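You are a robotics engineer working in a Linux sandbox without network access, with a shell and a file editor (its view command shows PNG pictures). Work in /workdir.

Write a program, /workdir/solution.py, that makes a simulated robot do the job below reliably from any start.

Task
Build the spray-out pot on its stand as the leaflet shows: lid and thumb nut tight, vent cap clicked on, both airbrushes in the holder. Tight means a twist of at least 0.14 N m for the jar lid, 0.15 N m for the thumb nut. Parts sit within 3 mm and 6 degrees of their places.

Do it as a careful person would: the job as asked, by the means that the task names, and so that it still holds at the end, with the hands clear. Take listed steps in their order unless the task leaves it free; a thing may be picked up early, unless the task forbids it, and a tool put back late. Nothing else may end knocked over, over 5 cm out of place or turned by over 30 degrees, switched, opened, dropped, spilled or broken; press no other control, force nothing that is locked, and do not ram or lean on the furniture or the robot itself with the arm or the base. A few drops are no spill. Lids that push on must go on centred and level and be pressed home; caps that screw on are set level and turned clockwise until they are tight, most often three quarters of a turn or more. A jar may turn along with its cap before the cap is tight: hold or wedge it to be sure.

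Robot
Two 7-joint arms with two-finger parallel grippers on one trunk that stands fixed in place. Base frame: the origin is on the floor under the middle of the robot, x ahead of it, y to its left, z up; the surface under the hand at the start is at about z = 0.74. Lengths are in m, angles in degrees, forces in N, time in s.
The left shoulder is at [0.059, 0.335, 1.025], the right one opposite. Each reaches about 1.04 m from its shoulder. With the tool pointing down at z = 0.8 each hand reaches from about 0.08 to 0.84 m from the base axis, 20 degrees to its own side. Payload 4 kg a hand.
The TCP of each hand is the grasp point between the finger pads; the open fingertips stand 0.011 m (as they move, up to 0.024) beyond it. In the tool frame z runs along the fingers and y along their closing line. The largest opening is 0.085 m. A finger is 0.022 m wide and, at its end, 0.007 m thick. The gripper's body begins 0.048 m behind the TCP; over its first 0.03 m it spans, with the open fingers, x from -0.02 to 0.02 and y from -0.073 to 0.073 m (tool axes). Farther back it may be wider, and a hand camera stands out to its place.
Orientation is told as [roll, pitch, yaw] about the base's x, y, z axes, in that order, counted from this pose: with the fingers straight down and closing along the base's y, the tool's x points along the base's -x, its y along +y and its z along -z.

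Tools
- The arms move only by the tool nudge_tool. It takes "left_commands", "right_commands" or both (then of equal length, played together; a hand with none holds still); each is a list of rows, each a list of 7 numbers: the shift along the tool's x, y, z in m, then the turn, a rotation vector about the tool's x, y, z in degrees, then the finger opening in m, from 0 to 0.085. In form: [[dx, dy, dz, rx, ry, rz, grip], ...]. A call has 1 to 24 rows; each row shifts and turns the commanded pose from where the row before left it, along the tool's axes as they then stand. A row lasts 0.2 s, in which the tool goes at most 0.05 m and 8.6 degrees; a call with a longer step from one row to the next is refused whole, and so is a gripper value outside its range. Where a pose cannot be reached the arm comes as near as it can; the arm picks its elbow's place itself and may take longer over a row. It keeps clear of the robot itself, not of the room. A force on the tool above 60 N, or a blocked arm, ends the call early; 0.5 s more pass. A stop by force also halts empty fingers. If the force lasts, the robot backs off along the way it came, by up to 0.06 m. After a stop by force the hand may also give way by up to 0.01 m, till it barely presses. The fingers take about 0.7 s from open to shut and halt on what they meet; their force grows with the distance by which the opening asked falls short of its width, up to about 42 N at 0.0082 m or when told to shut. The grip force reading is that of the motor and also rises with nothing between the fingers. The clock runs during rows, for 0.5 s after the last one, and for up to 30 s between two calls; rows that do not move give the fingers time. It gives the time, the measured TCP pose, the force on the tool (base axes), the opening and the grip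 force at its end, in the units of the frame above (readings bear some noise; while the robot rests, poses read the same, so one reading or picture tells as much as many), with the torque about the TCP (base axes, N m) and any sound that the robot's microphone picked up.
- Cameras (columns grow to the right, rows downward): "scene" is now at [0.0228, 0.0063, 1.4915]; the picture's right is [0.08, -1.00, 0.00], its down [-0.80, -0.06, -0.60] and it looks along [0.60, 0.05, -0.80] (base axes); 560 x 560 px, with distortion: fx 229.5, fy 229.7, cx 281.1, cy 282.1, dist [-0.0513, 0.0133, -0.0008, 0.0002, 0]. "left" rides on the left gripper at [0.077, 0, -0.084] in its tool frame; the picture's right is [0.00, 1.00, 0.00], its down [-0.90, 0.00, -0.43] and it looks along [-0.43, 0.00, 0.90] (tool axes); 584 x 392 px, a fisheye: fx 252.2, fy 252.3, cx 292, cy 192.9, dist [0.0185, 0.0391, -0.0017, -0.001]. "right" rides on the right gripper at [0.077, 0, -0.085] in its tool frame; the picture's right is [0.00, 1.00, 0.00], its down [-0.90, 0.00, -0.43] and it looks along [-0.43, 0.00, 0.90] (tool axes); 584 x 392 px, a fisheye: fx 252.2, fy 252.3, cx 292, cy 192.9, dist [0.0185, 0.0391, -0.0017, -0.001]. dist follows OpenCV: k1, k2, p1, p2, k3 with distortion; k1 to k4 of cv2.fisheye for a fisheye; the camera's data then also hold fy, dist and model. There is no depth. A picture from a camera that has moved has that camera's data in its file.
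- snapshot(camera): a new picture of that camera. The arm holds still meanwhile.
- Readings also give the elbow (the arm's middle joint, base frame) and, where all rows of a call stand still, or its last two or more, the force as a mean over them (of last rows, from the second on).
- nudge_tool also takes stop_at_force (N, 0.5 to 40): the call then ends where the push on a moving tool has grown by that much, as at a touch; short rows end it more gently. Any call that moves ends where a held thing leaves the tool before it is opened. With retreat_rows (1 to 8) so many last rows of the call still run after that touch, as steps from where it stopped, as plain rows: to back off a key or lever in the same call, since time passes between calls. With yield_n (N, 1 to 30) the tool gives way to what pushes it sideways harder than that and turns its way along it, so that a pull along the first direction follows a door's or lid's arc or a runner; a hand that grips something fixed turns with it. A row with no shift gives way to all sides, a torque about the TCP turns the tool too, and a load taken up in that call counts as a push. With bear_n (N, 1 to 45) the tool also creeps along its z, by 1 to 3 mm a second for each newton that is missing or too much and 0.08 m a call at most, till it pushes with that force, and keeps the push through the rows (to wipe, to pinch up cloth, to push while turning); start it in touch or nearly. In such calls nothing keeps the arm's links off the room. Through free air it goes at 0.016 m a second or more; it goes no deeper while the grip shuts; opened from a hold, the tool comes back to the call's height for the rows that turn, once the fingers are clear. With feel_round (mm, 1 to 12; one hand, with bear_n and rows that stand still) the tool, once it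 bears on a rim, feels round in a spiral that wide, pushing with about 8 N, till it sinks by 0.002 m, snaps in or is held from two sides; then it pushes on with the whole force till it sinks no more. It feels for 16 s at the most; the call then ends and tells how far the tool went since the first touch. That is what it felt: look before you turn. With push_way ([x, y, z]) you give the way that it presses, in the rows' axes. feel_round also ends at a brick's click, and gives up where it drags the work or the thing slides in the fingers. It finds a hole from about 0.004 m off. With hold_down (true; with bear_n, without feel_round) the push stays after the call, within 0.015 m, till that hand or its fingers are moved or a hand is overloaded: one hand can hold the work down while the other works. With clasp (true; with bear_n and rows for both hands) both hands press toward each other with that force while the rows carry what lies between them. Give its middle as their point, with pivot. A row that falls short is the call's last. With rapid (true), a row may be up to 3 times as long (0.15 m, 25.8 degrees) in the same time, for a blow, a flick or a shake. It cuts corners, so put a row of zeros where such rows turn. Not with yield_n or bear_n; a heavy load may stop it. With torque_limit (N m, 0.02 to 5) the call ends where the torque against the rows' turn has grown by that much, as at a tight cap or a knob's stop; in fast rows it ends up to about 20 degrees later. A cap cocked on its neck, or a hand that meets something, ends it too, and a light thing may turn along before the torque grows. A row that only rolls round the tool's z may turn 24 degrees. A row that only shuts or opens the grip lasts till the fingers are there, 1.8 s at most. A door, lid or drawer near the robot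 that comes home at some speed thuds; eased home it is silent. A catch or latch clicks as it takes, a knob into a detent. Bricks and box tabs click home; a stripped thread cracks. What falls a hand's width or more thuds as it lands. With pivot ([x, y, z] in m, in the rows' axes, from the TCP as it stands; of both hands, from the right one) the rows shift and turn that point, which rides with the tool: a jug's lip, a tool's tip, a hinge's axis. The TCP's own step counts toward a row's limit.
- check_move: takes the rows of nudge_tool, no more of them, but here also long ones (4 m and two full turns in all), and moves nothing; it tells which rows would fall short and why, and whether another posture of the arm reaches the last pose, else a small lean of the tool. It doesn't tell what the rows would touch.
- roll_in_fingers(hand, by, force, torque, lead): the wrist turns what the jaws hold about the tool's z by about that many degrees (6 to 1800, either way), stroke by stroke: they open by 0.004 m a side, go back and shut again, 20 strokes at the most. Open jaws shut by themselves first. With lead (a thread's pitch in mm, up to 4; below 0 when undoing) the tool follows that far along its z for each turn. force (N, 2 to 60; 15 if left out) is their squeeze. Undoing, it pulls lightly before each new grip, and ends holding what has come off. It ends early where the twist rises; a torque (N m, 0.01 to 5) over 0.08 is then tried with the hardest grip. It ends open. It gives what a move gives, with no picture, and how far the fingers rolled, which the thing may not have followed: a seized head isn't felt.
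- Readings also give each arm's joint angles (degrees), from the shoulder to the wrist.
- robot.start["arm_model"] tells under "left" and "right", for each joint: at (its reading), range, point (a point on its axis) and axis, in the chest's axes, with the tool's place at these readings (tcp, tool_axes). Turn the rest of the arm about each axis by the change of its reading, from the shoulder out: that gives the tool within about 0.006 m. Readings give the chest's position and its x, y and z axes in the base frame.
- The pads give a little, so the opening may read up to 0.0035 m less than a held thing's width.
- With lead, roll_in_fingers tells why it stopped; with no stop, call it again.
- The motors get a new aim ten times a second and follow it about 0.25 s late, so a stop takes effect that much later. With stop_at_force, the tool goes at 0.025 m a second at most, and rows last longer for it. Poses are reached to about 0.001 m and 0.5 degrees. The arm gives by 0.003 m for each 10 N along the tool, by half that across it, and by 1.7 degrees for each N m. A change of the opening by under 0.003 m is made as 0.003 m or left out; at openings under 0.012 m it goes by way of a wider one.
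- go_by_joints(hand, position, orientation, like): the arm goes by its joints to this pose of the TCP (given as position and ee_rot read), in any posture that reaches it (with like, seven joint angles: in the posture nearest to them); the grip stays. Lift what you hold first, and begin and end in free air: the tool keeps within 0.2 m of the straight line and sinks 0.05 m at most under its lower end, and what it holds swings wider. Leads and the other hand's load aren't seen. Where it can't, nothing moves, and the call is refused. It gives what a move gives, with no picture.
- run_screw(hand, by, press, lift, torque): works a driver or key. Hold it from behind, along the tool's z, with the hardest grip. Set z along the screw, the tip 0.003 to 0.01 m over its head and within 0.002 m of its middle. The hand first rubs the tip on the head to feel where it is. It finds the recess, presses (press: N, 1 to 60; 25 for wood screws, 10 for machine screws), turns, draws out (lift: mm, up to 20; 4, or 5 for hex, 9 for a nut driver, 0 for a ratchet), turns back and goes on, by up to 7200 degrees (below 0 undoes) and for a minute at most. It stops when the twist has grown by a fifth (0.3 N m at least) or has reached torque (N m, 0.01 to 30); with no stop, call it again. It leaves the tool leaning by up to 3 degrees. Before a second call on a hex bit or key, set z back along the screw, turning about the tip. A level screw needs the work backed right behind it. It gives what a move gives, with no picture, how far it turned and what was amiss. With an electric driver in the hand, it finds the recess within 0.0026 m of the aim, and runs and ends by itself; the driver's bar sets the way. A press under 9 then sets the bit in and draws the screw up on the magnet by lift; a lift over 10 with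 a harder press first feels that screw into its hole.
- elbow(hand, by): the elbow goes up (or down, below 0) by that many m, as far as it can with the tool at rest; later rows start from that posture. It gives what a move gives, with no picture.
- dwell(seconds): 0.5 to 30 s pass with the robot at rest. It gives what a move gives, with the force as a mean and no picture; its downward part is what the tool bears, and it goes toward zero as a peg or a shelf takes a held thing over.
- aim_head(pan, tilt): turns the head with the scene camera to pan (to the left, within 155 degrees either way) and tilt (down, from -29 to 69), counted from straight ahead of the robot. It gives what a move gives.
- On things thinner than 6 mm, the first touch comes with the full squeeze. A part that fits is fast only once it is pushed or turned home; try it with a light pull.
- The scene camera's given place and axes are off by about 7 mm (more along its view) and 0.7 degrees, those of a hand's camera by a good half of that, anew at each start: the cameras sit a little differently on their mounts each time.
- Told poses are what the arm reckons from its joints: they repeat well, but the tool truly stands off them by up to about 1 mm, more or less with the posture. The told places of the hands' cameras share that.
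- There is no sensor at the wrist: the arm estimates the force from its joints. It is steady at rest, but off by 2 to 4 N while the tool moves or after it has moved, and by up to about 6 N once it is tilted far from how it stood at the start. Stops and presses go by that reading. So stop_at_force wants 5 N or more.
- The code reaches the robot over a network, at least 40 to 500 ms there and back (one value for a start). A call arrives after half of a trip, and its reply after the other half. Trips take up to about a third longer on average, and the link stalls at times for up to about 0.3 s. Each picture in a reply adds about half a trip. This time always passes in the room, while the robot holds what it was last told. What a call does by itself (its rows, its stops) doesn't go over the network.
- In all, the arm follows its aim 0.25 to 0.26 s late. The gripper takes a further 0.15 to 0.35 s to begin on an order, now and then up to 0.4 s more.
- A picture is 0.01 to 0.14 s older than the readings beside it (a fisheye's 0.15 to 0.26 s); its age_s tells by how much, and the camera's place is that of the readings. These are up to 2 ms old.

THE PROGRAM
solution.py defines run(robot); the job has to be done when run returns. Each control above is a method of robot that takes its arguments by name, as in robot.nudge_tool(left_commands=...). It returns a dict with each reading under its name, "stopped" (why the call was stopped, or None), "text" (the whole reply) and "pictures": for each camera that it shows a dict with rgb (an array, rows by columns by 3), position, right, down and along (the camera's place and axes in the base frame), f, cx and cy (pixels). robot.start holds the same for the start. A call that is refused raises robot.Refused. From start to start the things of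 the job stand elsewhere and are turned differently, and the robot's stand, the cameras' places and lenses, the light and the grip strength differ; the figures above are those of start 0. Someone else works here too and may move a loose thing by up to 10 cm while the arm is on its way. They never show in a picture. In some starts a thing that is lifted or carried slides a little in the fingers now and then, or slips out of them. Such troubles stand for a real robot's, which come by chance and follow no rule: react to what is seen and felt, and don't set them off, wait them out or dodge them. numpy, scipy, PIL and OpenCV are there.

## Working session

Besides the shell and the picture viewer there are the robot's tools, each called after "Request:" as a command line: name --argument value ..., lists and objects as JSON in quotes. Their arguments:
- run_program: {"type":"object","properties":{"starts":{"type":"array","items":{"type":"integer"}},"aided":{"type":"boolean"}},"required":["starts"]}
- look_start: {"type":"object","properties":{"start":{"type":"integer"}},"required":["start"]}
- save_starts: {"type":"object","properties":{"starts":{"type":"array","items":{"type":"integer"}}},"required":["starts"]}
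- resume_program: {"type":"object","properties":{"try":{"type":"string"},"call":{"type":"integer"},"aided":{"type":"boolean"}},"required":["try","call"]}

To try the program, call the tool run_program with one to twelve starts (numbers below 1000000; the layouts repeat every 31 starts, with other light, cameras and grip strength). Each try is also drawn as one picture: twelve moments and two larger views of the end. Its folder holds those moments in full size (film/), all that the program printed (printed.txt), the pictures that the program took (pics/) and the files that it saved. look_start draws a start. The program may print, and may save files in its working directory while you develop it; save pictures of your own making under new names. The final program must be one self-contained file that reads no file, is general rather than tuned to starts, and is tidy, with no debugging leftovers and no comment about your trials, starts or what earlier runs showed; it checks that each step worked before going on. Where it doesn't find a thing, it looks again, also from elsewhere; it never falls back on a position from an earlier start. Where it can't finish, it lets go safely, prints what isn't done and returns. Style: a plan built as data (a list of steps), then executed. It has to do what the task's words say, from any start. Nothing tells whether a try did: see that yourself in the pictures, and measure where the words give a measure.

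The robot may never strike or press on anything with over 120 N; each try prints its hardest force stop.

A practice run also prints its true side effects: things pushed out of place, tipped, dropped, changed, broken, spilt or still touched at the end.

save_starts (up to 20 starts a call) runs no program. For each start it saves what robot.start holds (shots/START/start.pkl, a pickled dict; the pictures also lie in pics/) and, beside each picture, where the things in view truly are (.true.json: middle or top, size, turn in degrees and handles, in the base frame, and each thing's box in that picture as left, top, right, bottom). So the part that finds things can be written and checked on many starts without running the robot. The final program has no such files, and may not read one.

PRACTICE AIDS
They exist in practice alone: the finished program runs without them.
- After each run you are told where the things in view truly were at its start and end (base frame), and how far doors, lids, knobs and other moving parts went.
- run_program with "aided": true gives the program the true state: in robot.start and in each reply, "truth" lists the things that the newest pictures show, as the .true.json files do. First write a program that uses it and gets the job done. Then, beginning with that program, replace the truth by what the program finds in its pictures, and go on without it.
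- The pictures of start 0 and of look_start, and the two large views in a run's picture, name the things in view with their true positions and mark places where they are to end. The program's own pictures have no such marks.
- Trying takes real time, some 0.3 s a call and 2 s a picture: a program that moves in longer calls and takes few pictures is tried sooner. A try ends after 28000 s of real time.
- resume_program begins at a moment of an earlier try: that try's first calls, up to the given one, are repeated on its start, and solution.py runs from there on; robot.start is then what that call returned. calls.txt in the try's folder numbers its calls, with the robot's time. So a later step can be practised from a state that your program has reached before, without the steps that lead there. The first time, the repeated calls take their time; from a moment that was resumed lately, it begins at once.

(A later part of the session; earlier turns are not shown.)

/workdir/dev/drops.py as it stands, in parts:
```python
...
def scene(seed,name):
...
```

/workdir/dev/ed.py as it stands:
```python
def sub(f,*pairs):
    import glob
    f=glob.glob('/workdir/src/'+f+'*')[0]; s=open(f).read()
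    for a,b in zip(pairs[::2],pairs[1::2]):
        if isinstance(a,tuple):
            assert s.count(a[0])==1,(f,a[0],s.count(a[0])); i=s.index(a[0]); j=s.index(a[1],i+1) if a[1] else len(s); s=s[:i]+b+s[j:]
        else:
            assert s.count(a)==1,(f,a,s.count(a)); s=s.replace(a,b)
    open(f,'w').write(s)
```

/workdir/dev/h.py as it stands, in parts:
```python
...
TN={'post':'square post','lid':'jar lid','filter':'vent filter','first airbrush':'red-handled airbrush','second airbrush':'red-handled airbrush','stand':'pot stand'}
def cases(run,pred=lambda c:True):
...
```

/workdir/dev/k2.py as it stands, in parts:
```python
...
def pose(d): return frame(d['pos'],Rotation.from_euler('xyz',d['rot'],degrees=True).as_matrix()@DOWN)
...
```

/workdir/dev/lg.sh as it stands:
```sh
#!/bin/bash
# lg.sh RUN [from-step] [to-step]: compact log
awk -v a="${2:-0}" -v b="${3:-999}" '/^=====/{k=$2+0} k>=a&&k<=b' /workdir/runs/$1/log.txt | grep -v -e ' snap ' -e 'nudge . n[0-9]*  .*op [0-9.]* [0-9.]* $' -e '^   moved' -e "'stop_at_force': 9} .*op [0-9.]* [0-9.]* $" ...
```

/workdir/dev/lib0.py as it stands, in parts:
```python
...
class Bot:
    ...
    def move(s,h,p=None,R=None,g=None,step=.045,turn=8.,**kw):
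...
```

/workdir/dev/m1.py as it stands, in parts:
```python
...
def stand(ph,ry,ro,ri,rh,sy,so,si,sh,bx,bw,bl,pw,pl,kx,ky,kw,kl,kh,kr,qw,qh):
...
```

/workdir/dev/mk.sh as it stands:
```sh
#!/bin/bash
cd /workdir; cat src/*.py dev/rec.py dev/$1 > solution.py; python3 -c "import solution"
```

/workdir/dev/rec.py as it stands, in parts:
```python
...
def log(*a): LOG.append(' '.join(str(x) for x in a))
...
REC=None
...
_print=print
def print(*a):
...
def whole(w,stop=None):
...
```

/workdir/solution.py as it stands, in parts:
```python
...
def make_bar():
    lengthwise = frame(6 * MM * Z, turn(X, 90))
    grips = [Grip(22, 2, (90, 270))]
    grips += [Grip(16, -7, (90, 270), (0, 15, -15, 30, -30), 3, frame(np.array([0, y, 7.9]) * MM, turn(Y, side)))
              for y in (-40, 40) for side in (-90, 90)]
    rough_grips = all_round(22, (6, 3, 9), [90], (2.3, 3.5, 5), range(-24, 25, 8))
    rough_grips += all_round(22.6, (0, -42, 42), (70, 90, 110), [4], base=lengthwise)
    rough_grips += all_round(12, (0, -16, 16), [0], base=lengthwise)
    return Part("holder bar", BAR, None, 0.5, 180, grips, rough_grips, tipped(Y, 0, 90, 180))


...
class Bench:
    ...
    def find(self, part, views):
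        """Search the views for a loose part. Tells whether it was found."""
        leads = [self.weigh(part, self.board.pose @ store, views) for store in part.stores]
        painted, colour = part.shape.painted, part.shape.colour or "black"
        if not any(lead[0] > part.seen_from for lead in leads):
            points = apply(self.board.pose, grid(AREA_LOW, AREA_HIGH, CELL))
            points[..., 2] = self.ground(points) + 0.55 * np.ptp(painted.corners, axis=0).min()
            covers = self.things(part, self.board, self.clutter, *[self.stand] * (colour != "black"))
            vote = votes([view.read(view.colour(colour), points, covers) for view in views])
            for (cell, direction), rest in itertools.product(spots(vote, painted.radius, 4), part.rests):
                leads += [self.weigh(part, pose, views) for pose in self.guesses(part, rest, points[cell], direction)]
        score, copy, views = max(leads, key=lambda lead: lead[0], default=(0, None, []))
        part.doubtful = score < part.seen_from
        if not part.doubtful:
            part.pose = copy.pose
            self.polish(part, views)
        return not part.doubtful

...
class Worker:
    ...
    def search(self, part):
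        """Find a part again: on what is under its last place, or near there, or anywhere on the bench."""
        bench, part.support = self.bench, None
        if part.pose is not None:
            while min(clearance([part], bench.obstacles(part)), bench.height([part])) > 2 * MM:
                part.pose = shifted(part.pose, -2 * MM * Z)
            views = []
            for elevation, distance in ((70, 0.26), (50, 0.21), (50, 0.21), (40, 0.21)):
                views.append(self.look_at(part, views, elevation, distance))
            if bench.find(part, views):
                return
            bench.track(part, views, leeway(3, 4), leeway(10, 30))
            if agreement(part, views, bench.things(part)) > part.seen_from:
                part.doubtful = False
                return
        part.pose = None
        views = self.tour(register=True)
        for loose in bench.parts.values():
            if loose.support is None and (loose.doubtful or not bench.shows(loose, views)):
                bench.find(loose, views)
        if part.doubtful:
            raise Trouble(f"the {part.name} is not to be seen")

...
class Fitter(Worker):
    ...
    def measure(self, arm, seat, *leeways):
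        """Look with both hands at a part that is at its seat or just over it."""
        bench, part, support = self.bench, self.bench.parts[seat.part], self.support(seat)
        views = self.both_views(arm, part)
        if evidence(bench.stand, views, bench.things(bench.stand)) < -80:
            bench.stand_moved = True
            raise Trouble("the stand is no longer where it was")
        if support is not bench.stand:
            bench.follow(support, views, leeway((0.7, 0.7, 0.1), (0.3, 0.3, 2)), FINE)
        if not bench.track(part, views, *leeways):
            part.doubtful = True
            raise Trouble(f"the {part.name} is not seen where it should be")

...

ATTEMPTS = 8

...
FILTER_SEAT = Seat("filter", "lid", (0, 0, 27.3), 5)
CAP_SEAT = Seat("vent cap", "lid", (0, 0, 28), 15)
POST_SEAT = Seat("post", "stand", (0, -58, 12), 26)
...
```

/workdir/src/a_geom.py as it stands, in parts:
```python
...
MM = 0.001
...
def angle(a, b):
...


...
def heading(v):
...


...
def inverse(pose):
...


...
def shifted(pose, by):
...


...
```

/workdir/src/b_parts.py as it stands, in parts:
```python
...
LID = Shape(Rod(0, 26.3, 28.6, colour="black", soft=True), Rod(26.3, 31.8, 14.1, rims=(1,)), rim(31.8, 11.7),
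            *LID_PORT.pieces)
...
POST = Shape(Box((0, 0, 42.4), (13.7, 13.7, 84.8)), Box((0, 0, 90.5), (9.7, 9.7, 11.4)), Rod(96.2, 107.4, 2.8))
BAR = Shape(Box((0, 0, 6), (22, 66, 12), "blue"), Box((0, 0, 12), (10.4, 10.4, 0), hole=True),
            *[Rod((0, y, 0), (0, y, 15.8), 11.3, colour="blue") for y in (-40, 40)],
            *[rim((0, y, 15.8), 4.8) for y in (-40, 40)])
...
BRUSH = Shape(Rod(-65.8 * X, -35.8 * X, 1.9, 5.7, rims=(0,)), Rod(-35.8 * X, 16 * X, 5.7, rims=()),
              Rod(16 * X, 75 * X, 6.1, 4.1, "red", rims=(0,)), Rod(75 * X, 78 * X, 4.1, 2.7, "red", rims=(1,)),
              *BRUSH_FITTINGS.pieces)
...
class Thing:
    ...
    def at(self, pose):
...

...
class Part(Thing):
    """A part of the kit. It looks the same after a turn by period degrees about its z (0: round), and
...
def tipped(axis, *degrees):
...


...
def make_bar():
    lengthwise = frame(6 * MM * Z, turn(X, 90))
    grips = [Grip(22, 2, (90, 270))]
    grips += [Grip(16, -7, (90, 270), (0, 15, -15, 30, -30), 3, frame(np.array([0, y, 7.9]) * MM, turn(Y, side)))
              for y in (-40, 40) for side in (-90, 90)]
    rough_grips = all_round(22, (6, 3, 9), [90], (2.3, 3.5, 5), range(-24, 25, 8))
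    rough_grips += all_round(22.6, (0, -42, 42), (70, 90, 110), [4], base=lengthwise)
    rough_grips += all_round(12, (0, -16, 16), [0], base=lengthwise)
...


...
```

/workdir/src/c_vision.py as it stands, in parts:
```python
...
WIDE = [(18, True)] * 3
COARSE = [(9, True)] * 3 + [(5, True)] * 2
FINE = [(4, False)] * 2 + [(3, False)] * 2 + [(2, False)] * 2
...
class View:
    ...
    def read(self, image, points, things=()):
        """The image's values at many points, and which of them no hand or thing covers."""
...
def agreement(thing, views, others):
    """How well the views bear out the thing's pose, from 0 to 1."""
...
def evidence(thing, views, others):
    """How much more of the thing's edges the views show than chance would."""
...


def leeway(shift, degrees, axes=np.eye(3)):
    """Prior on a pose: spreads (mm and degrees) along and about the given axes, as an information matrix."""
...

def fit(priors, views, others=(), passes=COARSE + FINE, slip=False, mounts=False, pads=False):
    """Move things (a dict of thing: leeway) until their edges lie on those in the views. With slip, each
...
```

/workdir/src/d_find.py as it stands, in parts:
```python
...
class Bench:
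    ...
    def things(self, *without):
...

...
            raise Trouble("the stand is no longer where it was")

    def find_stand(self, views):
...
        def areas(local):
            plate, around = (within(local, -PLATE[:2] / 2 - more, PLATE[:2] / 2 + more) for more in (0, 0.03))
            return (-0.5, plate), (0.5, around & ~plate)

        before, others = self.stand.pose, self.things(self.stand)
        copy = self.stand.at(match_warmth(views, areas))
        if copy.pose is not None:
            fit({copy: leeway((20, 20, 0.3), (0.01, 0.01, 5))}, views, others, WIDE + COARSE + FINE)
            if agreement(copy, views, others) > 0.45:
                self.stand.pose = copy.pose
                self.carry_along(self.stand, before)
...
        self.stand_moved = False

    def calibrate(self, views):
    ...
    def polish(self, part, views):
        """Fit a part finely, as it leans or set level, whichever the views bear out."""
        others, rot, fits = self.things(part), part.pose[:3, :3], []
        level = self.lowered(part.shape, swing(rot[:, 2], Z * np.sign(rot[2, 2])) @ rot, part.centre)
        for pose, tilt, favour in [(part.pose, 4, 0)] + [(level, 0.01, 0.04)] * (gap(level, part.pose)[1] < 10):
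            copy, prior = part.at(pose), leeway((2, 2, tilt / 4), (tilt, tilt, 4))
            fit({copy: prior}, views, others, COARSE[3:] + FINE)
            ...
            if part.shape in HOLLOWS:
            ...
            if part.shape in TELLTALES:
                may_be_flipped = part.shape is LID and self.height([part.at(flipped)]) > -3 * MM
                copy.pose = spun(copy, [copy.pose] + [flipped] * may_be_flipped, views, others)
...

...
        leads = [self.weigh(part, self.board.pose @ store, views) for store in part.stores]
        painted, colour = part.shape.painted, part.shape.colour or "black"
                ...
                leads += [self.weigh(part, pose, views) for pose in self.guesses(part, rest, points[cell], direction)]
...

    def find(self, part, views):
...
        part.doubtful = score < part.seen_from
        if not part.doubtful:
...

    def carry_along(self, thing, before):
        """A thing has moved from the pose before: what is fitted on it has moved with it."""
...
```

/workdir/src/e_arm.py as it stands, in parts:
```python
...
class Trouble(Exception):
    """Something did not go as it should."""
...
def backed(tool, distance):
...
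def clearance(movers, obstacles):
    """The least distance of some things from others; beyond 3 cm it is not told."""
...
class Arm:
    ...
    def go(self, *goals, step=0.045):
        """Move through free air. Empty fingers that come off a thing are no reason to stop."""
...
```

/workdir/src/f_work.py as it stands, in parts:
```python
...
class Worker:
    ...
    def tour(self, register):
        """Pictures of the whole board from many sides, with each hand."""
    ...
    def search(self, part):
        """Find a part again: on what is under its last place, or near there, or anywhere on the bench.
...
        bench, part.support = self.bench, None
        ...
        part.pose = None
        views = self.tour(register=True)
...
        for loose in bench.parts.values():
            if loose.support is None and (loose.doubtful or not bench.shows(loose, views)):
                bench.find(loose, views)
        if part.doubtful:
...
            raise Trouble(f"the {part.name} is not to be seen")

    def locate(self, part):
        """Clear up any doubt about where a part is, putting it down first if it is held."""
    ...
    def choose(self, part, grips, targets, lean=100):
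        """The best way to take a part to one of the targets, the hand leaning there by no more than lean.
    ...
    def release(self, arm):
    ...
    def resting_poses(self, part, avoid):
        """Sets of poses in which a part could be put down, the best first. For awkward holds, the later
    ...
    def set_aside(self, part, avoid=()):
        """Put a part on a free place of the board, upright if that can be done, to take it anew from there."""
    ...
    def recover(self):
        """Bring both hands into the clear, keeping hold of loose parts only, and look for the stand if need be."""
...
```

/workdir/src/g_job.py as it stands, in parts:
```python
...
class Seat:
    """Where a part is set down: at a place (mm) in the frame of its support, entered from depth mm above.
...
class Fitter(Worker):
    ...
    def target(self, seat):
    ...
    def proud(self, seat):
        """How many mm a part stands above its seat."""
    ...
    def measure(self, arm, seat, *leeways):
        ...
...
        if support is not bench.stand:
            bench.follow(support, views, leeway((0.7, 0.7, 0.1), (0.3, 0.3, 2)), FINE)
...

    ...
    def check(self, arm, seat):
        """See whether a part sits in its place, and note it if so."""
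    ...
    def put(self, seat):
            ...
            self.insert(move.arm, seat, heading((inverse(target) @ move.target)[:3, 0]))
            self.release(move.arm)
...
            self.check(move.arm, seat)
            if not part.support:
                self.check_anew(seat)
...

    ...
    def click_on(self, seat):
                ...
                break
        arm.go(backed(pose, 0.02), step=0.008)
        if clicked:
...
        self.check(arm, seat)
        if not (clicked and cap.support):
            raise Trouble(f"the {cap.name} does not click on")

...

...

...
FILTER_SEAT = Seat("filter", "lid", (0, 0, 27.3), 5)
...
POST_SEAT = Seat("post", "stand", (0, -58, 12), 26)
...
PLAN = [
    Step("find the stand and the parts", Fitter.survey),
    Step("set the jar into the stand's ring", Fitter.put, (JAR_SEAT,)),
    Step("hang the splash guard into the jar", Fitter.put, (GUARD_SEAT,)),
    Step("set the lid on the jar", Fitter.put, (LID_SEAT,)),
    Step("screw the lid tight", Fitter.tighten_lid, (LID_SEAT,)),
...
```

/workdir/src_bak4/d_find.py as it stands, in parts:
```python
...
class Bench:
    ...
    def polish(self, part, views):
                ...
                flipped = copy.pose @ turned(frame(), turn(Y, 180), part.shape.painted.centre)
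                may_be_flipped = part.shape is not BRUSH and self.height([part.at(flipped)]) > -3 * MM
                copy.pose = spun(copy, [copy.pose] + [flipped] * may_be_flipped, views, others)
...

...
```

```bash
cd /workdir && python3 - <<'E'
exec(open('/workdir/dev/ed.py').read())
if 'def best_lead' not in open('/workdir/src/d_find.py').read():
  sub('d','''    def find(self, part, views):
        """Search the views for a loose part. Tells whether it was found."""
''','''    def best_lead(self, part, views):
        """Search the views for what looks most like a loose part, and weigh it."""
''','''        score, copy, views = max(leads, key=lambda lead: lead[0], default=(0, None, []))
''','''        return max(leads, key=lambda lead: lead[0], default=(0, None, []))

    def find(self, part, views):
        """Look for a loose part in the views. Tells whether it was found."""
        score, copy, views = self.best_lead(part, views)
''','may_be_flipped = part.shape is not BRUSH and','may_be_flipped = part.shape is LID and',
'''    def find_stand(self, views):
        """Look for the stand by itself, once it has been moved on the board."""
''','''    def expect_stand(self, views):
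        self.stand_moved = evidence(self.stand, views, self.things(self.stand)) < -80
        if self.stand_moved:
            raise Trouble("the stand is no longer where it was")

    def find_stand(self, views):
        """Look for the stand once it has been moved, on the board or with it."""
''','''                self.carry_along(self.stand, before)
        self.stand_moved = False
''','''                self.carry_along(self.stand, before)
        others, copy = self.things(self.board), self.board.at(self.stand.pose @ inverse(before) @ self.board.pose)
        fit({copy: leeway((10, 10, 0.05), (0.01, 0.01, 3))}, views, others, WIDE + COARSE + FINE)
        if agreement(copy, views, others) > agreement(self.board, views, others) + 0.1:
            self.board.pose = copy.pose
        self.stand_moved = False
''')
  sub('f','''        views = self.tour(register=True)
        for loose''','''        views = self.tour(register=True)
        bench.expect_stand(views)
        for loose''','''        if part.doubtful:
            raise Trouble(f"the {part.name} is not to be seen")
''','''        if part.doubtful:
            score, likeliest, _ = bench.best_lead(part, views)
            part.pose = likeliest.pose if score > 0.3 * part.seen_from else None
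            raise Trouble(f"the {part.name} is not to be seen")
''','''or near there, or anywhere on the bench."""''','''or near there, or anywhere on the bench.
        If it stays unseen, the next search begins with a close look at what looked most like it."""''')
  sub('g',('        if evidence(bench.stand','        if support is not bench.stand'),'        bench.expect_stand(views)\n',
  '''            self.release(move.arm)
            self.check(move.arm, seat)
''','''            self.release(move.arm)
            part.pose = shifted(part.pose, max(-self.proud(seat) - 1, 0) * MM * Z)
            self.check(move.arm, seat)
''','''        arm.go(backed(pose, 0.02), step=0.008)
        self.check(arm, seat)
''','''        arm.go(backed(pose, 0.02), step=0.008)
        if clicked:
            cap.pose = self.target(seat)
        self.check(arm, seat)
''','CAP_SEAT = Seat("vent cap", "lid", (0, 0, 28), 15)','CAP_SEAT = Seat("vent cap", "lid", (0, 0, 28), 15, lean=8)','ATTEMPTS = 8','ATTEMPTS = 12')
  sub('b','''    return Part("holder bar", BAR, None, 0.5, 180, grips, rough_grips, tipped(Y, 0, 90, 180))''',
  '''    rests = tipped(Y, 0, 90) + tipped(X, 50) + tipped(Y, 180)
    return Part("holder bar", BAR, None, 0.5, 180, grips, rough_grips, rests)''')
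E
grep -h "CHECK vent cap" runs/0{38,39,42}_*/log.txt | awk '{gsub(/[\[\]]/," "); print $3,$NF}' | sort -k2 -n | awk '{printf "%s%s ",substr($1,1,1),$2}'; echo; cd dev; cat > t37.py <<'E'
import sys; sys.argv=sys.argv[:1]
from drops import *
for seed in range(60):
    w,p=scene(seed,'holder bar'); b=w.bench
    if angle(p.pose[:3,2],Z)<150: continue
    t=time.time(); m=None
    for targets in w.resting_poses(p,()):
        targets=[t for t in targets if clearance([p.at(t)], b.things(p,b.board))>0.005]
        m=targets and w.choose(p,p.grips+p.rough_grips,targets)
        if m: break
    sys.stdout.write(f"{seed} {angle(p.pose[:3,2],Z):.0f} -> {m and round(angle(m.target[:3,2],Z))} {m and round(angle((p.pose@m.grasp.tool)[:3,2],-Z))} {m and round(angle((m.target@m.grasp.tool)[:3,2],-Z))} {time.time()-t:.0f}s; ")
E
python3 t37.py
```

```text
c-1.7 c-1.6 c-1.6 c-1.5 c-1.5 c-1.5 c-1.5 c-1.5 c-1.5 c-1.4 c-1.4 c-1.4 c-1.3 c-1.3 c-1.3 c-1.3 c-1.3 c-1.3 c-1.2 c-1.2 c-1.2 c-1.2 c-1.2 c-1.1 c-1.1 c-1.1 c-1. c-1. c-1. c-1. c-1. c-1. c-0.9 c-0.8 c-0.8 c-0.8 c-0.4 c-0.3 c-0.3 c-0.3 c-0.3 c-0.3 c-0.3 c-0.3 c-0.2 c-0.2 c-0.1 c-0.1 c-0.1 c-0.1 c-0.1 c-0.1 c-0.1 c-0.1 c-0. c-0. c-0. c-0. c-0. c0. c0. c0.1 c0.1 c0.1 c0.1 c0.2 c0.2 c0.2 c0.3 c0.4 c0.4 c0.7 
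2 180 -> 180 15 15 23s; 3 180 -> 180 15 15 21s; 9 180 -> 180 0 0 36s; 28 180 -> 180 15 15 26s; 33 180 -> 180 8 8 20s; 39 180 -> 180 15 15 16s; 41 180 -> 180 0 0 30s; 48 180 -> 50 45 85 23s; 54 180 -> 180 0 0 16s; 56 180 -> 180 0 0 16s; 57 180 -> 180 0 0 32s; 58 170 -> 50 57 70 33s; 
```

```bash
cd /workdir && sed -i 's/tipped(X, 50) + tipped(Y, 180)/tipped(X, 68) + tipped(Y, 180)/' src/b_parts.py && cd dev && python3 t37.py; echo; cat > t38.py <<'E'
from h import *
for run,name in (('045_start39900','lid'),('045_start513885','vent cap')):
  k=0
  for c,b,p,V in cases(run,lambda c:c['part']==name and c['kind']=='find' and not c['ok']):
    k+=1
    if k>3: break
    p.pose=None; s,cp,vs=b.best_lead(p,V); print(name,c['n'],len(V),round(s,2),cp and cp.centre,len(vs),'stand',round(evidence(b.stand,V,b.things(b.stand))),[ [t['centre'] for t in v.truth if t['name']==TN.get(name,name)] for v in V].count([]))
for c,b,p,V in list(cases('045_start513885',lambda c:c['part']=='post' and c['kind']=='find' and not c['ok'] and len(c['views'])>6 and c['n']<1150))[:1]:
    print('stand',round(evidence(b.stand,V,b.things(b.stand))),b.board.centre,heading(b.board.pose[:3,0]))
    for n,s in (('jar',b.stand),('splash guard',b.parts['jar']),('lid',b.parts['jar']),('filter',b.parts['lid']),('vent cap',b.parts['lid'])): b.parts[n].support=s
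    b.find_stand(V); print(b.board.centre,heading(b.board.pose[:3,0]),b.stand.pose[:3,3],round(evidence(b.stand,V,b.things(b.stand))))
E
python3 t38.py
```

```text
2 180 -> 68 30 82 21s; 3 180 -> 180 15 15 27s; 9 180 -> 68 30 82 36s; 28 180 -> 180 15 15 34s; 33 180 -> 68 30 82 19s; 39 180 -> 68 30 82 15s; 41 180 -> 180 0 0 41s; 48 180 -> 68 45 67 28s; 54 180 -> 68 46 67 20s; 56 180 -> 180 0 0 20s; 57 180 -> 68 31 82 39s; 58 170 -> 68 49 67 33s; 
lid 576 4 0.27 [0.3692 0.2769 0.7719] 2 stand 108 0
lid 614 10 0.23 [0.3493 0.2787 0.7578] 2 stand 357 0
lid 650 10 0.22 [0.3463 0.2774 0.7564] 2 stand 339 0
vent cap 691 4 0.8 [ 0.8156 -0.033   0.7504] 4 stand 159 0
vent cap 727 10 0.76 [ 0.8156 -0.0332  0.7498] 5 stand 298 0
vent cap 763 10 0.46 [ 0.8153 -0.0331  0.7499] 5 stand 321 0
stand -1239 [0.6579 0.0001 0.7507] -0.04547675545763033
[0.6365 0.0226 0.7511] -2.0291683614619704 [0.5915 0.0239 0.7468] 325
```

```bash
cd /workdir && cat > dev/x15.py <<'E'
def upset(w,part,goal):
    """practice only: tip a part over to about this tilt"""
    rests,stores,rough=part.rests,part.stores,part.rough_grips; now=0
    for k in range(4):
        try:
            w.used_places.clear(); w.locate(part)
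            now=angle(part.pose[:3,2],Z)
            log('UPSET',part.name,'now',now,'goal',goal)
            if abs(now-goal)<35 or k==3: break
            part.stores=(); part.rests=tipped(Y,goal,90) if now<45 else tipped(Y,goal)
            if part.shape is BAR and goal==180: part.rests=tipped(X,112)
            if part.shape is POST: part.rough_grips=[]
            w.set_aside(part)
        except (Trouble,REC.Refused) as e:
            log('UPSET TROUBLE',e); w.recover()
        finally: part.rests,part.stores,part.rough_grips=rests,stores,rough
    _print('upset',part.name,round(now),end='; ')
GOALS={0:{'3':180,'6':90,'7':180,'8':90,'9':180,'10':180},
       1:{'7':90,'8':90,'9':90,'10':90}}
@experiment
def run(w):
    global mark
    old=mark
    def mark(w,n):
        goals=GOALS[int(w.bench.board.pose is None or w.bench.board.pose[0,3]>0.59)]
        if n in goals:
            old(w,n+'.0'); upset(w,w.bench.parts[PLAN[int(n)].arguments[0].part],goals[n])
        old(w,n)
    whole(w,11)
E
bash dev/mk.sh x15.py; awk 'length>120' src/*.py
```

```text
(no output)
```

Request:
run_program --starts '[513885,67408,39900,190707]' --aided true

```text
start 513885: the program ran to its end; ended at 1774 s after 1070 calls; force stops 0; side effects: none; picture: runs/046_start513885/film.png
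truly, at the start (base frame, m): jar middle [0.774, 0.27, 0.78], turned -34.0 degrees; splash guard middle [0.645, 0.294, 0.765], turned -19.0 degrees; vent filter middle [0.519, 0.1, 0.754], turned 51.0 degrees; square post middle [0.758, -0.25, 0.8], turned -90.0 degrees; holder bar middle [0.696, 0.099, 0.754], turned -105.0 degrees; red-handled airbrush middle [0.616, -0.175, 0.78], turned -90.0 degrees; red-handled airbrush middle [0.616, -0.245, 0.78], turned -90.0 degrees; jar lid middle [0.559, 0.188, 0.763], turned -167.0 degrees; vent cap middle [0.792, -0.001, 0.756], turned 17.0 degrees; thumb nut middle [0.775, 0.102, 0.753], turned 73.0 degrees; pot stand middle [0.613, 0.0, 0.765], turned -90.0 degrees; pot board middle [0.658, 0.0, 0.751], turned -90.0 degrees; ink middle [0.538, -0.495, 0.777], turned -90.0 degrees; fixative middle [0.608, -0.53, 0.777], turned -90.0 degrees; thinner middle [0.543, -0.565, 0.777], turned -90.0 degrees
truly, at the end (base frame, m): jar middle [0.614, 0.063, 0.792], turned -149.0 degrees; square post middle [0.556, -0.132, 0.753], turned -175.0 degrees; holder bar middle [0.696, 0.099, 0.754], turned -105.0 degrees; red-handled airbrush middle [0.616, -0.176, 0.78], turned -69.0 degrees; red-handled airbrush middle [0.616, -0.244, 0.78], turned -93.0 degrees; jar lid middle [0.612, 0.063, 0.833], turned -90.0 degrees; vent cap middle [0.614, 0.063, 0.853], turned 48.0 degrees; thumb nut middle [0.775, 0.102, 0.753], turned 73.0 degrees; ink middle [0.538, -0.495, 0.777], turned -90.0 degrees; thinner middle [0.543, -0.565, 0.777], turned -90.0 degrees; pad box middle [0.573, 0.505, 0.754], turned -2.0 degrees; fixative middle [0.608, -0.53, 0.777], turned -90.0 degrees; polish tin middle [0.563, 0.585, 0.753], turned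 -90.0 degrees; folded white t-shirt middle [0.403, -0.71, 0.771], turned -89.0 degrees; lacquer bottle middle [0.598, 0.665, 0.777], turned -90.0 degrees; folded white t-shirt middle [0.413, -0.706, 0.75], turned -91.0 degrees
truly, parts that move: brown carton right wall turns from 90 (shut) to 0 (open) degrees: 2 at the start, 2 to 2 on the way, 2 at the end; brown carton right top flap turns from 90 (shut) to 0 (open) degrees: -0 at the start, -0 to -0 on the way, -0 at the end
set the lid on the jar: the lid has slid in the fingers
upset vent cap 90; upset post 90; set the post into its socket: the post has slipped out of the fingers
set the post into its socket: the post has slipped out of the fingers
set the post into its socket: the post does not sit in its place
set the post into its socket: the post does not sit in its place
set the post into its socket: the post is not to be seen
set the post into its socket: the post is not to be seen
set the post into its socket: the post is not to be seen
FAILED set the post into its socket
NOT DONE

start 67408: the program ran to its end; ended at 1846 s after 967 calls; force stops 0; side effects: none; picture: runs/046_start67408/film.png
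truly, at the start (base frame, m): jar middle [0.706, 0.242, 0.78], turned 112.0 degrees; splash guard middle [0.429, 0.155, 0.759], turned -95.0 degrees; vent filter middle [0.681, 0.181, 0.754], turned 16.0 degrees; square post middle [0.708, -0.3, 0.8], turned -90.0 degrees; holder bar middle [0.665, -0.007, 0.754], turned -67.0 degrees; red-handled airbrush middle [0.566, -0.225, 0.78], turned -90.0 degrees; red-handled airbrush middle [0.566, -0.295, 0.78], turned -90.0 degrees; jar lid middle [0.569, 0.122, 0.763], turned -101.0 degrees; vent cap middle [0.692, 0.124, 0.756], turned 170.0 degrees; thumb nut middle [0.726, -0.262, 0.753], turned 171.0 degrees; pad box middle [0.523, 0.455, 0.754], turned -2.0 degrees; pot stand middle [0.563, -0.05, 0.765], turned -90.0 degrees; polish tin middle [0.513, 0.535, 0.753], turned -90.0 degrees; pot board middle [0.608, -0.05, 0.751], turned -90.0 degrees; lacquer bottle middle [0.548, 0.615, 0.777], turned -90.0 degrees
truly, at the end (base frame, m): jar middle [0.564, 0.012, 0.792], turned 7.0 degrees; square post middle [0.563, -0.108, 0.812], turned 180.0 degrees; holder bar middle [0.563, -0.108, 0.851], turned 89.0 degrees; red-handled airbrush middle [0.566, -0.224, 0.78], turned -92.0 degrees; red-handled airbrush middle [0.566, -0.294, 0.78], turned -92.0 degrees; jar lid middle [0.561, 0.012, 0.833], turned -90.0 degrees; vent cap middle [0.564, 0.012, 0.853], turned -94.0 degrees; thumb nut middle [0.563, -0.108, 0.868], turned -142.0 degrees; ink middle [0.488, -0.545, 0.777], turned -90.0 degrees; thinner middle [0.493, -0.615, 0.777], turned -90.0 degrees; polish tin middle [0.513, 0.535, 0.753], turned -90.0 degrees; pad box middle [0.523, 0.455, 0.754], turned -2.0 degrees; fixative middle [0.558, -0.58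, 0.777], turned -90.0 degrees; lacquer bottle middle [0.548, 0.615, 0.777], turned -90.0 degrees; touch-up bottle middle [0.543, 0.685, 0.777], turned -90.0 degrees; brown carton right top flap middle [0.445, 0.675, 0.744], turned to -0.0 degrees (shut 90.0, open 0.0)
truly, parts that move: brown carton right top flap turns from 90 (shut) to 0 (open) degrees: -0 at the start, -0 to -0 on the way, -0 at the end; brown carton right wall turns from 90 (shut) to 0 (open) degrees: 2 at the start, 2 to 2 on the way, 2 at the end
upset lid 176; upset filter 86; upset vent cap 180; upset post 90; upset holder bar 180; upset thumb nut 180; done

start 39900: the program ran to its end; ended at 1471 s after 834 calls; force stops 0; side effects: none; picture: runs/046_start39900/film.png
truly, at the start (base frame, m): jar middle [0.728, 0.356, 0.78], turned -111.0 degrees; splash guard middle [0.554, 0.326, 0.765], turned 165.0 degrees; vent filter middle [0.529, 0.041, 0.754], turned 85.0 degrees; square post middle [0.758, -0.2, 0.8], turned -90.0 degrees; holder bar middle [0.728, 0.08, 0.754], turned -90.0 degrees; red-handled airbrush middle [0.616, -0.125, 0.78], turned -90.0 degrees; red-handled airbrush middle [0.485, -0.126, 0.749], turned -22.0 degrees; jar lid middle [0.531, 0.221, 0.763], turned -116.0 degrees; vent cap middle [0.696, 0.187, 0.756], turned -111.0 degrees; thumb nut middle [0.768, 0.003, 0.753], turned 9.0 degrees; pot stand middle [0.613, 0.05, 0.765], turned -90.0 degrees; pot board middle [0.658, 0.05, 0.751], turned -90.0 degrees; pad box middle [0.573, 0.555, 0.754], turned -2.0 degrees; ink middle [0.538, -0.445, 0.777], turned -90.0 degrees; polish tin middle [0.563, 0.635, 0.753], turned -90.0 degrees; fixative middle [0.608, -0.48, 0.777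], turned -90.0 degrees
truly, at the end (base frame, m): jar middle [0.613, 0.112, 0.792], turned 66.0 degrees; square post middle [0.693, -0.225, 0.753], turned -176.0 degrees; holder bar middle [0.728, 0.08, 0.754], turned -90.0 degrees; red-handled airbrush middle [0.616, -0.124, 0.78], turned -92.0 degrees; red-handled airbrush middle [0.485, -0.126, 0.749], turned -22.0 degrees; jar lid middle [0.611, 0.112, 0.833], turned -89.0 degrees; vent cap middle [0.613, 0.112, 0.853], turned 55.0 degrees; thumb nut middle [0.706, -0.012, 0.753], turned 9.0 degrees; thinner middle [0.543, -0.515, 0.777], turned -90.0 degrees; ink middle [0.538, -0.445, 0.777], turned -90.0 degrees; fixative middle [0.608, -0.48, 0.777], turned -90.0 degrees; pad box middle [0.573, 0.555, 0.754], turned -2.0 degrees; folded white t-shirt middle [0.403, -0.66, 0.771], turned -89.0 degrees; folded white t-shirt middle [0.413, -0.656, 0.75], turned -91.0 degrees; polish tin middle [0.563, 0.635, 0.753], turned -90.0 degrees; caddy middle [0.593, -0.665, 0.757], turned -90.0 degrees
truly, parts that move: brown carton right wall turns from 90 (shut) to 0 (open) degrees: 2 at the start, 2 to 2 on the way, 2 at the end; brown carton right top flap turns from 90 (shut) to 0 (open) degrees: -0 at the start, -0 to -0 on the way, -0 at the end
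upset vent cap 91; upset post 86; set the post into its socket: the post cannot be taken to a better place
set the post into its socket: the fingers did not close on the post
set the post into its socket: the post cannot be taken to a better place
set the post into its socket: the post is not to be seen
set the post into its socket: the post is not to be seen
set the post into its socket: the post cannot be taken to a better place
set the post into its socket: the post is not to be seen
set the post into its socket: the post is not to be seen
set the post into its socket: the post is not to be seen
set the post into its socket: the post cannot be taken to a better place
set the post into its socket: the post is not to be seen
set the post into its socket: the post cannot be taken to a better place
FAILED set the post into its socket
NOT DONE

start 190707: the program ran to its end; ended at 669 s after 408 calls; force stops 0; side effects: none; picture: runs/046_start190707/film.png
truly, at the start (base frame, m): jar middle [0.732, 0.286, 0.78], turned -162.0 degrees; splash guard middle [0.514, 0.205, 0.765], turned 106.0 degrees; vent filter middle [0.482, 0.043, 0.754], turned 44.0 degrees; square post middle [0.708, -0.2, 0.8], turned -90.0 degrees; holder bar middle [0.726, 0.18, 0.754], turned 108.0 degrees; red-handled airbrush middle [0.592, -0.279, 0.751], turned -90.0 degrees; red-handled airbrush middle [0.566, -0.194, 0.78], turned -90.0 degrees; jar lid middle [0.522, 0.295, 0.763], turned 171.0 degrees; vent cap middle [0.617, 0.227, 0.756], turned -144.0 degrees; thumb nut middle [0.697, -0.001, 0.753], turned 110.0 degrees; pad box middle [0.523, 0.555, 0.754], turned -2.0 degrees; pot stand middle [0.563, 0.05, 0.765], turned -90.0 degrees; pot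 board middle [0.608, 0.05, 0.751], turned -90.0 degrees; polish tin middle [0.513, 0.635, 0.753], turned -90.0 degrees; ink middle [0.488, -0.445, 0.777], turned -90.0 degrees
truly, at the end (base frame, m): jar middle [0.563, 0.112, 0.792], turned 165.0 degrees; splash guard middle [0.563, 0.111, 0.819], turned 117.0 degrees; vent filter middle [0.482, 0.043, 0.754], turned 44.0 degrees; square post middle [0.708, -0.2, 0.8], turned -90.0 degrees; holder bar middle [0.726, 0.18, 0.754], turned 108.0 degrees; red-handled airbrush middle [0.593, -0.279, 0.751], turned -95.0 degrees; red-handled airbrush middle [0.566, -0.194, 0.78], turned -90.0 degrees; jar lid middle [0.273, 0.311, 0.767], turned -3.0 degrees; vent cap middle [0.617, 0.227, 0.756], turned -144.0 degrees; thumb nut middle [0.697, -0.001, 0.753], turned 110.0 degrees; pad box middle [0.523, 0.555, 0.754], turned -2.0 degrees; polish tin middle [0.513, 0.635, 0.753], turned -90.0 degrees; pot stand middle [0.563, 0.05, 0.765], turned -90.0 degrees; lacquer bottle middle [0.548, 0.715, 0.777], turned -90.0 degrees; pot board middle [0.608, 0.05, 0.751], turned -90.0 degrees; touch-up bottle middle [0.543, 0.785, 0.777], turned -90.0 degrees
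truly, parts that move: brown carton right top flap turns from 90 (shut) to 0 (open) degrees: -0 at the start, -0 to -0 on the way, -0 at the end
upset lid 174; set the lid on the jar: the lid is not to be seen
set the lid on the jar: the lid is no longer where it was
set the lid on the jar: the lid is not to be seen
set the lid on the jar: the right arm was stopped: it fell short
FAILED set the lid on the jar
take the hands away: the right arm was stopped: it fell short
FAILED take the hands away
NOT DONE
```

```bash
cd /workdir && cp dev/solution_043.py solution.py; grep -n -m1 -B7 -A9 "fell short" runs/046_start190707/log.txt | cut -c1-330; sed -n '/^class Arm/,$p' src/e_arm.py | sed -n '/def note/,/def jaws/p'
```

```text
346-FIND lid True [293.  304.4 772. ] tilt 99.5 yaw -83.0 [np.float64(0.58), np.float64(0.46), np.float64(0.4)] err [ 2.8 -3.   4.2] true tilt 90 yaw -3.0 1.1s
347-CHOOSE lid None 0.0s
348-CHOOSE lid None 0.8s
349-CHOOSE lid right cost 10.8 open 0.079 take-tilt 60 give-tilt 45 tool [-5.8 10.1 24.7] postures [  0.579  60.65  -78.217 189.603] [  0.717  71.274  47.516 276.714] 0.9s
350-  #337 t576.9 nudge r n1  [0.5113, -0.2326, 0.8381] [13.9, -18.8, -88.5] F [1.7, -1.5, 0.2] T [0.33, 0.27, -0.02] op 0.0792 0.1 
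351-  #338 t579.6 nudge r n10  [0.4003, 0.1048, 0.8298] [22.1, -37.2, -48.2] F [-2.0, -2.7, 1.6] T [0.37, 0.03, 0.35] op 0.0792 0.0 
352-  #339 t581.5 nudge r n8  [0.2649, 0.2506, 0.8236] [35.6, -45.8, -36.7] F [1.0, -2.5, -0.1] T [0.36, 0.17, 0.32] op 0.0792 0.1 right hand out of reach, approached as far as the arm can: row 6 (row 6: the arm would meet the robot's body; short by 0.004 m and 0.0 degrees)
353:PRINT set the lid on the jar: the right arm was stopped: it fell short
354-CHOOSE lid None 0.0s
355-CHOOSE lid None 0.8s
356-CHOOSE lid right cost 14.6 open 0.079 take-tilt 48 give-tilt 60 tool [-7.1 12.4 29.2] postures [  0.54   43.054 -78.721 191.559] [  0.716  74.818  63.397 287.975] 0.9s
357-  #342 t586.5 nudge r n1  [0.2654, 0.2502, 0.8238] [35.6, -45.7, -36.7] F [1.2, -2.4, -0.3] T [0.34, 0.15, 0.28] op 0.0792 0.0 
358-  #343 t587.3 nudge r n4  [0.2654, 0.2502, 0.8238] [35.6, -45.7, -36.7] F [1.1, -2.5, -0.2] T [0.35, 0.16, 0.31] op 0.0792 0.0 right hand out of reach, approached as far as the arm can: row 1 (row 1: the arm would meet the robot's body; short by 0.017 m and 5.0 degrees)
359-PRINT set the lid on the jar: the right arm was stopped: it fell short
360-CHOOSE lid None 0.0s
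361-CHOOSE lid None 0.8s
362-CHOOSE lid right cost 17.0 open 0.079 take-tilt 60 give-tilt 45 tool [-5.8 10.1 24.7] postures [  0.579  60.65  -78.217 189.603] [  0.717  71.274  47.516 276.714] 0.8s
    def note(self, reply):
        """Take in the readings of a reply. Tells why the call was stopped, if it was."""
        attitude = Rotation.from_euler("xyz", reply[self.name + "_ee_rot"], degrees=True).as_matrix() @ DOWN
        self.pose = frame(reply[self.name + "_position"], attitude)
        self.opening, self.force = reply[self.name + "_opening"], reply[self.name + "_wrist_force"]
        self.text = reply["text"]
        joints, self.elbow = reply[self.name + "_joint angles"], reply[self.name + "_elbow"]
        self.tangled = abs(joints[0]) > 135 or abs(joints[2]) > 85 or abs(joints[4]) > 130 or joints[5] < 0
        self.heard += str(reply.get("heard", ""))
        return reply["stopped"]

    def believe(self, aim):
        self.aim = aim
        if self.load:
            self.load.pose = aim @ self.hold

    def body(self, pose=None, opening=None):
        """The hand, and what it holds, as they stand or would stand at a pose."""
        pose = self.aim if pose is None else pose
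        hand = Thing("hand", hand_shape(round((self.opening if opening is None else opening) / MM)), pose)
        return [hand, self.load.at(pose @ self.hold)] if self.load else [hand]

    def wrist(self, pose):
        return apply(pose, -WRIST * Z) - self.shoulder

    def upper_arm(self, pose):
        return self.wrist(pose) - FOREARM * forearm_axes(self.wrist(pose))[:, 2]

    def posture(self, pose):
        wrist = self.wrist(pose)
        rot = forearm_axes(wrist).T @ pose[:3, :3]
        return Posture(norm(wrist), angle(rot[:, 2], Z), heading(rot[:, 2]), heading(-rot[2]) % 360)

    def strain(self, pose):
        """How awkward a pose is for the arm; infinite where it cannot be reached."""
        posture, wrist = self.posture(pose), self.wrist(pose)
        (reach, bend, _, roll), across = posture, -self.side * (self.shoulder + wrist)[1]
        if not (0.3 < reach < 0.719 and bend < 110 and posture.slack > 16 and 12 < roll < 348 and across < 0.24):
            return math.inf
        elbow_out = self.upper_arm(pose) @ unit(wrist * (1, 1, 0))
        excesses = [(reach - 0.69) / 0.03, (bend - 95) / 15, (32 - posture.slack) / 8, (abs(roll - 180) - 125) / 50,
                    (across - 0.16) / 0.05, (0.08 - elbow_out) / 0.05]
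        excesses += [6 - norm(wrist - self.wrist(failed)) / 0.02 for failed in self.shunned]
        return sum(max(excess, 0) for excess in excesses)

    def drawn_in(self, pose):
        """The pose, moved towards the shoulder if it is beyond reach."""
        inward = -unit(self.wrist(pose) * (1, 1, 0))
        nearer = (shifted(pose, distance * inward) for distance in np.arange(0, 0.15, 0.004))
        return next((near for near in nearer if self.posture(near).possible), pose)

    def sweep(self, start, goal, step=0.04, degrees=7.5):
        """Poses on a way to a goal on which the wrist's joints turn evenly, so that none of them
        meets its stop. The tool does not sink under the straight line."""
        ends = [np.r_[self.posture(end), end[2, 3], self.wrist(end)] for end in (start, goal)]

        def poses(count):
            for reach, bend, side, roll, height, *out in np.linspace(*ends, count + 1)[1:-1]:
                wrist = reach * unit(out)
                rot = forearm_axes(wrist) @ turn(Z, side) @ turn(Y, bend) @ turn(Z, -roll)
                place = self.shoulder + wrist + WRIST * rot[:, 2]
                yield self.drawn_in(frame(place + max(height - place[2], 0) * Z, rot))
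            yield goal

        rough = [start, *poses(6)]
        return list(poses(math.ceil(6 * np.max(np.divide(list(map(gap, rough, rough[1:])), (step, degrees))))))

    def feel_load(self, stopped):
        """Tell from the opening whether the load is still in the fingers, and about where it was."""
        part = self.load
        if self.opening < 0.5 * self.width or LEFT_THE_TOOL in stopped:
            self.load, part.doubtful = None, True
            raise Trouble(f"the {part.name} has slipped out of the fingers")
        if self.opening < self.width - 0.003 and not part.support:
            self.width, part.doubtful = self.opening, True
            raise Trouble(f"the {part.name} has slid far in the fingers")

    def play(self, poses, **options):
        """Go through poses, one a row. Tells why the move was stopped, if it was."""
        for first in range(0, len(poses), ROWS_PER_CALL):
            chunk = poses[first:first + ROWS_PER_CALL]
            steps = [inverse(a) @ b for a, b in zip([self.aim] + chunk, chunk)]
            rows = [np.r_[step[:3, 3], rotvec(step[:3, :3]), self.asked].round(6).tolist() for step in steps]
            stopped = self.note(self.robot.nudge_tool(**{self.name + "_commands": rows}, **options))
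            short = "out of reach" in self.text or gap(self.pose, chunk[-1])[0] > 0.012
            self.believe(self.pose if stopped or short or "bear_n" in options else between(chunk[-1], self.pose, 0.2))
            if self.load:
                self.feel_load(stopped or "")
            if stopped or (short and "bear_n" not in options):
                return stopped or "it fell short"
        return None

    def go(self, *goals, step=0.045):
        """Move through free air. Empty fingers that come off a thing are no reason to stop."""
        stopped = self.play([pose for a, b in zip([self.aim, *goals], goals) for pose in straight(a, b, step)])
        if stopped and LEFT_THE_TOOL in stopped:
            self.go(*goals[np.argmin([np.dot(gap(self.aim, goal), (200, 1)) for goal in goals]):], step=step)
        elif stopped:
            self.shunned.append(goals[-1])
            raise Trouble(f"the {self.name} arm was stopped: {stopped}")

    def cruise(self, poses):
        """Go a longer way. The elbow sinks as the hand turns, so it is raised between the stretches."""
        stretch = []
        for pose in poses:
            stretch.append(pose)
            if pose is poses[-1] or angle(pose[:3, 2], self.aim[:3, 2]) > 25 or gap(pose, self.aim)[1] > 80:
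                self.go(*stretch)
                stretch, sag = [], (self.shoulder + self.upper_arm(self.pose) - self.elbow)[2]
                if sag > 0.015:
                    self.note(self.robot.elbow(hand=self.name, by=round(float(sag), 3)))
                    self.believe(self.pose)
                    self.go(pose)

    def touch(self, goal, force, step=0.005):
        """Move slowly towards a goal. Tells whether the tool met something on the way."""
        return self.play(straight(self.aim, goal, step), stop_at_force=force) is not None

    def bear(self, poses, force, **options):
        """Go through poses, pushing straight down with a force."""
        self.play(poses, bear_n=force, push_way=(-Z @ self.aim[:3, :3]).round(4).tolist(), **options)

    def press(self, force, **options):
        """Bear straight down, and ease off again."""
        self.bear([self.aim] * 8, force, **options)
        self.bear([self.aim] * 8, 4)

    def jaws(self, opening):
```

```bash
cd /workdir && for s in 513885 39900; do echo == $s; W=200 bash dev/lg.sh 046_start$s 8 8 | grep -e post -e ===== -e nudge | grep -v -e "CHOOSE.*None" -e "stop_at_force': 15" | sed -e 's/np.float64//g' -e 's/set the post into its socket: //' -e "s/{'stop_at_force': 6}/T6/" -e 's/ t[0-9.]* nudge//' -e 's/  */ /g' | awk '/===== 8 /{p=1} p' | cut -c1-150 | head -24; done
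```

```text
== 513885
===== 8 369 t 673.0
CHOOSE post left cost 2.0 open 0.036 take-tilt 2 give-tilt 0 tool [ -0. -18.6 42. ]
SHOWS ['pick'] post True [0.66] [608.6 164.6 753.1] tilt 89.8 yaw 90.2 err [-0.1 -0.6 0.2] true tilt 90 yaw -178.0
 #379 l n3 [0.5668, 0.1643, 0.7922] [1.7, -0.1, -179.7] F [0.4, -1.2, -0.3] op 0.0 32.0 stopped in row 3 (left hand): the held thing left the tool
PRINT the post has slipped out of the fingers
FIND post False [608.8 164. 753.5] tilt 89.9 yaw 90.3 [(0.21), (0.19), (0.19)] err [ 0.1 -0.3 0.6] true tilt 90 yaw -178.0 0.7s
SHOWS ['search'] post True [0.57, 0.6, 0.65] [608.5 164.4 753.4] tilt 90.0 yaw 90.5 err [-0.2 -0.1 0.4] true tilt 90 yaw -178.0
CHOOSE post left cost 2.0 open 0.036 take-tilt 0 give-tilt 0 tool [ -0. -18.6 42. ]
SHOWS ['pick'] post True [0.67] [608.4 164.4 753.2] tilt 90.0 yaw 90.5 err [-0.3 -0.1 0.3] true tilt 90 yaw -178.0
 #410 l n14 T6 [0.5596, 0.2358, 0.7714] [0.2, 0.0, -120.0] F [1.5, 0.0, 1.7] op 0.0141 40.5 stopped in row 14 (left hand): TOUCH
FIND post False [580.7 272.1 752.8] tilt 90.0 yaw 150.0 [(0.13), (0.12), (0.12)] err [-0.2 -0.4 -0.2] true tilt 90 yaw -177.0 0.5s
SHOWS ['search'] post True [0.55, 0.59, 0.66] [580.3 272.8 753.2] tilt 90.0 yaw 149.9 err [-0.6 0.3 0.2] true tilt 90 yaw -177.0
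CHOOSE post left cost 1.7 open 0.036 take-tilt 2 give-tilt 0 tool [ -0. -18.6 42. ]
SHOWS ['pick'] post True [0.72] [580.3 272.6 753.2] tilt 90.1 yaw 149.7 err [-0.8 0.2 0.2] true tilt 90 yaw -177.0
 #436 l n4 [0.6587, 0.2755, 0.8058] [-0.1, -0.1, -119.9] F [0.2, 0.0, -1.0] op 0.0 32.6 stopped in row 4 (left hand): the held thing left the tool
PRINT the post has slipped out of the fingers
FIND post False [679.6 311.9 753.1] tilt 89.9 yaw 150.1 [(0.17), (0.14), (0.14)] err [20.8 10.3 0.2] true tilt 90 yaw -177.0 0.4s
SHOWS ['search'] post True [0.4, 0.54, 0.55] [660. 303.8 753.5] tilt 90.4 yaw 149.9 err [1. 2.4 0.2] true tilt 90 yaw -177.0
 JUMP post [-19.8 -8. -0. ] [ 1.1 0.9 -0.2] 2.7s
CHOOSE post left cost 1.7 open 0.036 take-tilt 2 give-tilt 0 tool [ -0. -18.6 42. ]
SHOWS ['pick'] post True [0.72] [658.8 301.8 753.4] tilt 90.3 yaw 149.7 err [-0.3 0.5 0.1] true tilt 90 yaw -177.0
 #465 l n14 T6 [0.6596, 0.2745, 0.7726] [-0.3, 0.0, -119.8] F [-1.1, -0.1, 1.7] op 0.0141 40.3 stopped in row 14 (left hand): TOUCH
FIND post False [680.4 311. 754. ] tilt 90.0 yaw 150.2 [(0.24), (0.21), (0.19)] err [ 0.7 -0.6 1. ] true tilt 90 yaw -178.0 0.5s
SHOWS ['search'] post True [0.61, 0.57, 0.62] [679.8 311.2 753.4] tilt 89.9 yaw 150.2 err [ 0.1 -0.4 0.5] true tilt 90 yaw -178.0
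== 39900
===== 8 368 t 661.9
 #371 r n16 T6 [0.8047, -0.1084, 0.7805] [0.0, -45.0, 74.9] F [-1.5, -1.4, 1.1] op 0.0 28.5 
 #372 r n16 {'bear_n': 8, 'stop_at_force': 14} [0.7639, -0.109, 0.7704] [-1.0, -45.4, 75.4] F [3.7, -2.0, 6.8] op 0.0 28.1 
PRINT the post cannot be taken to a better place
FIND post True [ 802.5 -148.4 754.1] tilt 89.6 yaw 1.6 [(0.36), (0.31), (0.22)] err [109.4 130.3 1.5] true tilt 90 yaw -176.0 1.0s
CHOOSE post right cost 6.2 open 0.026 take-tilt 14 give-tilt 0 tool [-21.1 0. 62. ]
SHOWS ['pick'] post True [0.34] [ 803.3 -150.2 754.2] tilt 89.7 yaw 1.7 err [109.9 128.5 1.5] true tilt 90 yaw -176.0
PRINT the fingers did not close on the post
FIND post False [ 803.3 -150.2 754.2] tilt 89.7 yaw 1.7 [(0.25), (0.22), (0.2)] err [109.9 128.5 1.5] true tilt 90 yaw -176.0 0.7s
SHOWS ['search'] post True [0.36, 0.58, 0.39] [ 793. -150.6 737.3] tilt 90.4 yaw 179.8 err [100.4 128.1 -16.1] true tilt 90 yaw -176.0
 JUMP post [ -9.5 -0.4 -17.5] [-0.6 86.2 -0.6] 3.0s
 #425 r n16 T6 [0.7906, -0.1071, 0.7702] [0.1, -45.1, 75.0] F [-0.1, -1.4, 1.3] op 0.0 27.9 stopped in row 16 (right hand): TOUCH
 #426 r n16 {'bear_n': 8, 'stop_at_force': 14} [0.7513, -0.1092, 0.7704] [-1.0, -45.6, 75.3] F [5.5, -1.2, 7.7] op 0.0 28.1 
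PRINT the post cannot be taken to a better place
FIND post False [ 748. -150.6 737.3] tilt 90.4 yaw 179.8 [(0.32), (0.22), (0.2)] err [ 55.4 128.1 -16.1] true tilt 90 yaw -176.0 0.9s
SHOWS ['search'] post False [0.06, 0.07, 0.06] [ 748.3 -150.2 737.8] tilt 91.1 yaw -179.4 err [ 55.1 128.5 -16.3] true tilt 90 yaw -176.0
FIND post False none [(0.28), (0.25), (0.22)] 1.0s
PRINT the post is not to be seen
FIND post False [ 809.5 -139.4 747.9] tilt 85.2 yaw 114.8 [(0.33), (0.32), (0.28)] err [111.6 138.8 -0.6] true tilt 90 yaw -176.0 0.8s
SHOWS ['search'] post True [0.24, 0.24, 0.23] [ 806.8 -140.6 750.3] tilt 87.0 yaw 159.3 err [111.6 138. 0.1] true tilt 90 yaw -176.0
 JUMP post [ 0. -0.8 0.7] [-2.2 5.1 -2.6] 2.9s
FIND post False none [(0.22), (0.22), (0.21)] 0.9s
PRINT the post is not to be seen
FIND post True [ 804.8 -134.7 751.3] tilt 88.4 yaw 146.7 [(0.35), (0.32), (0.26)] err [111.7 144. -0.2] true tilt 90 yaw -176.0 0.8s
```

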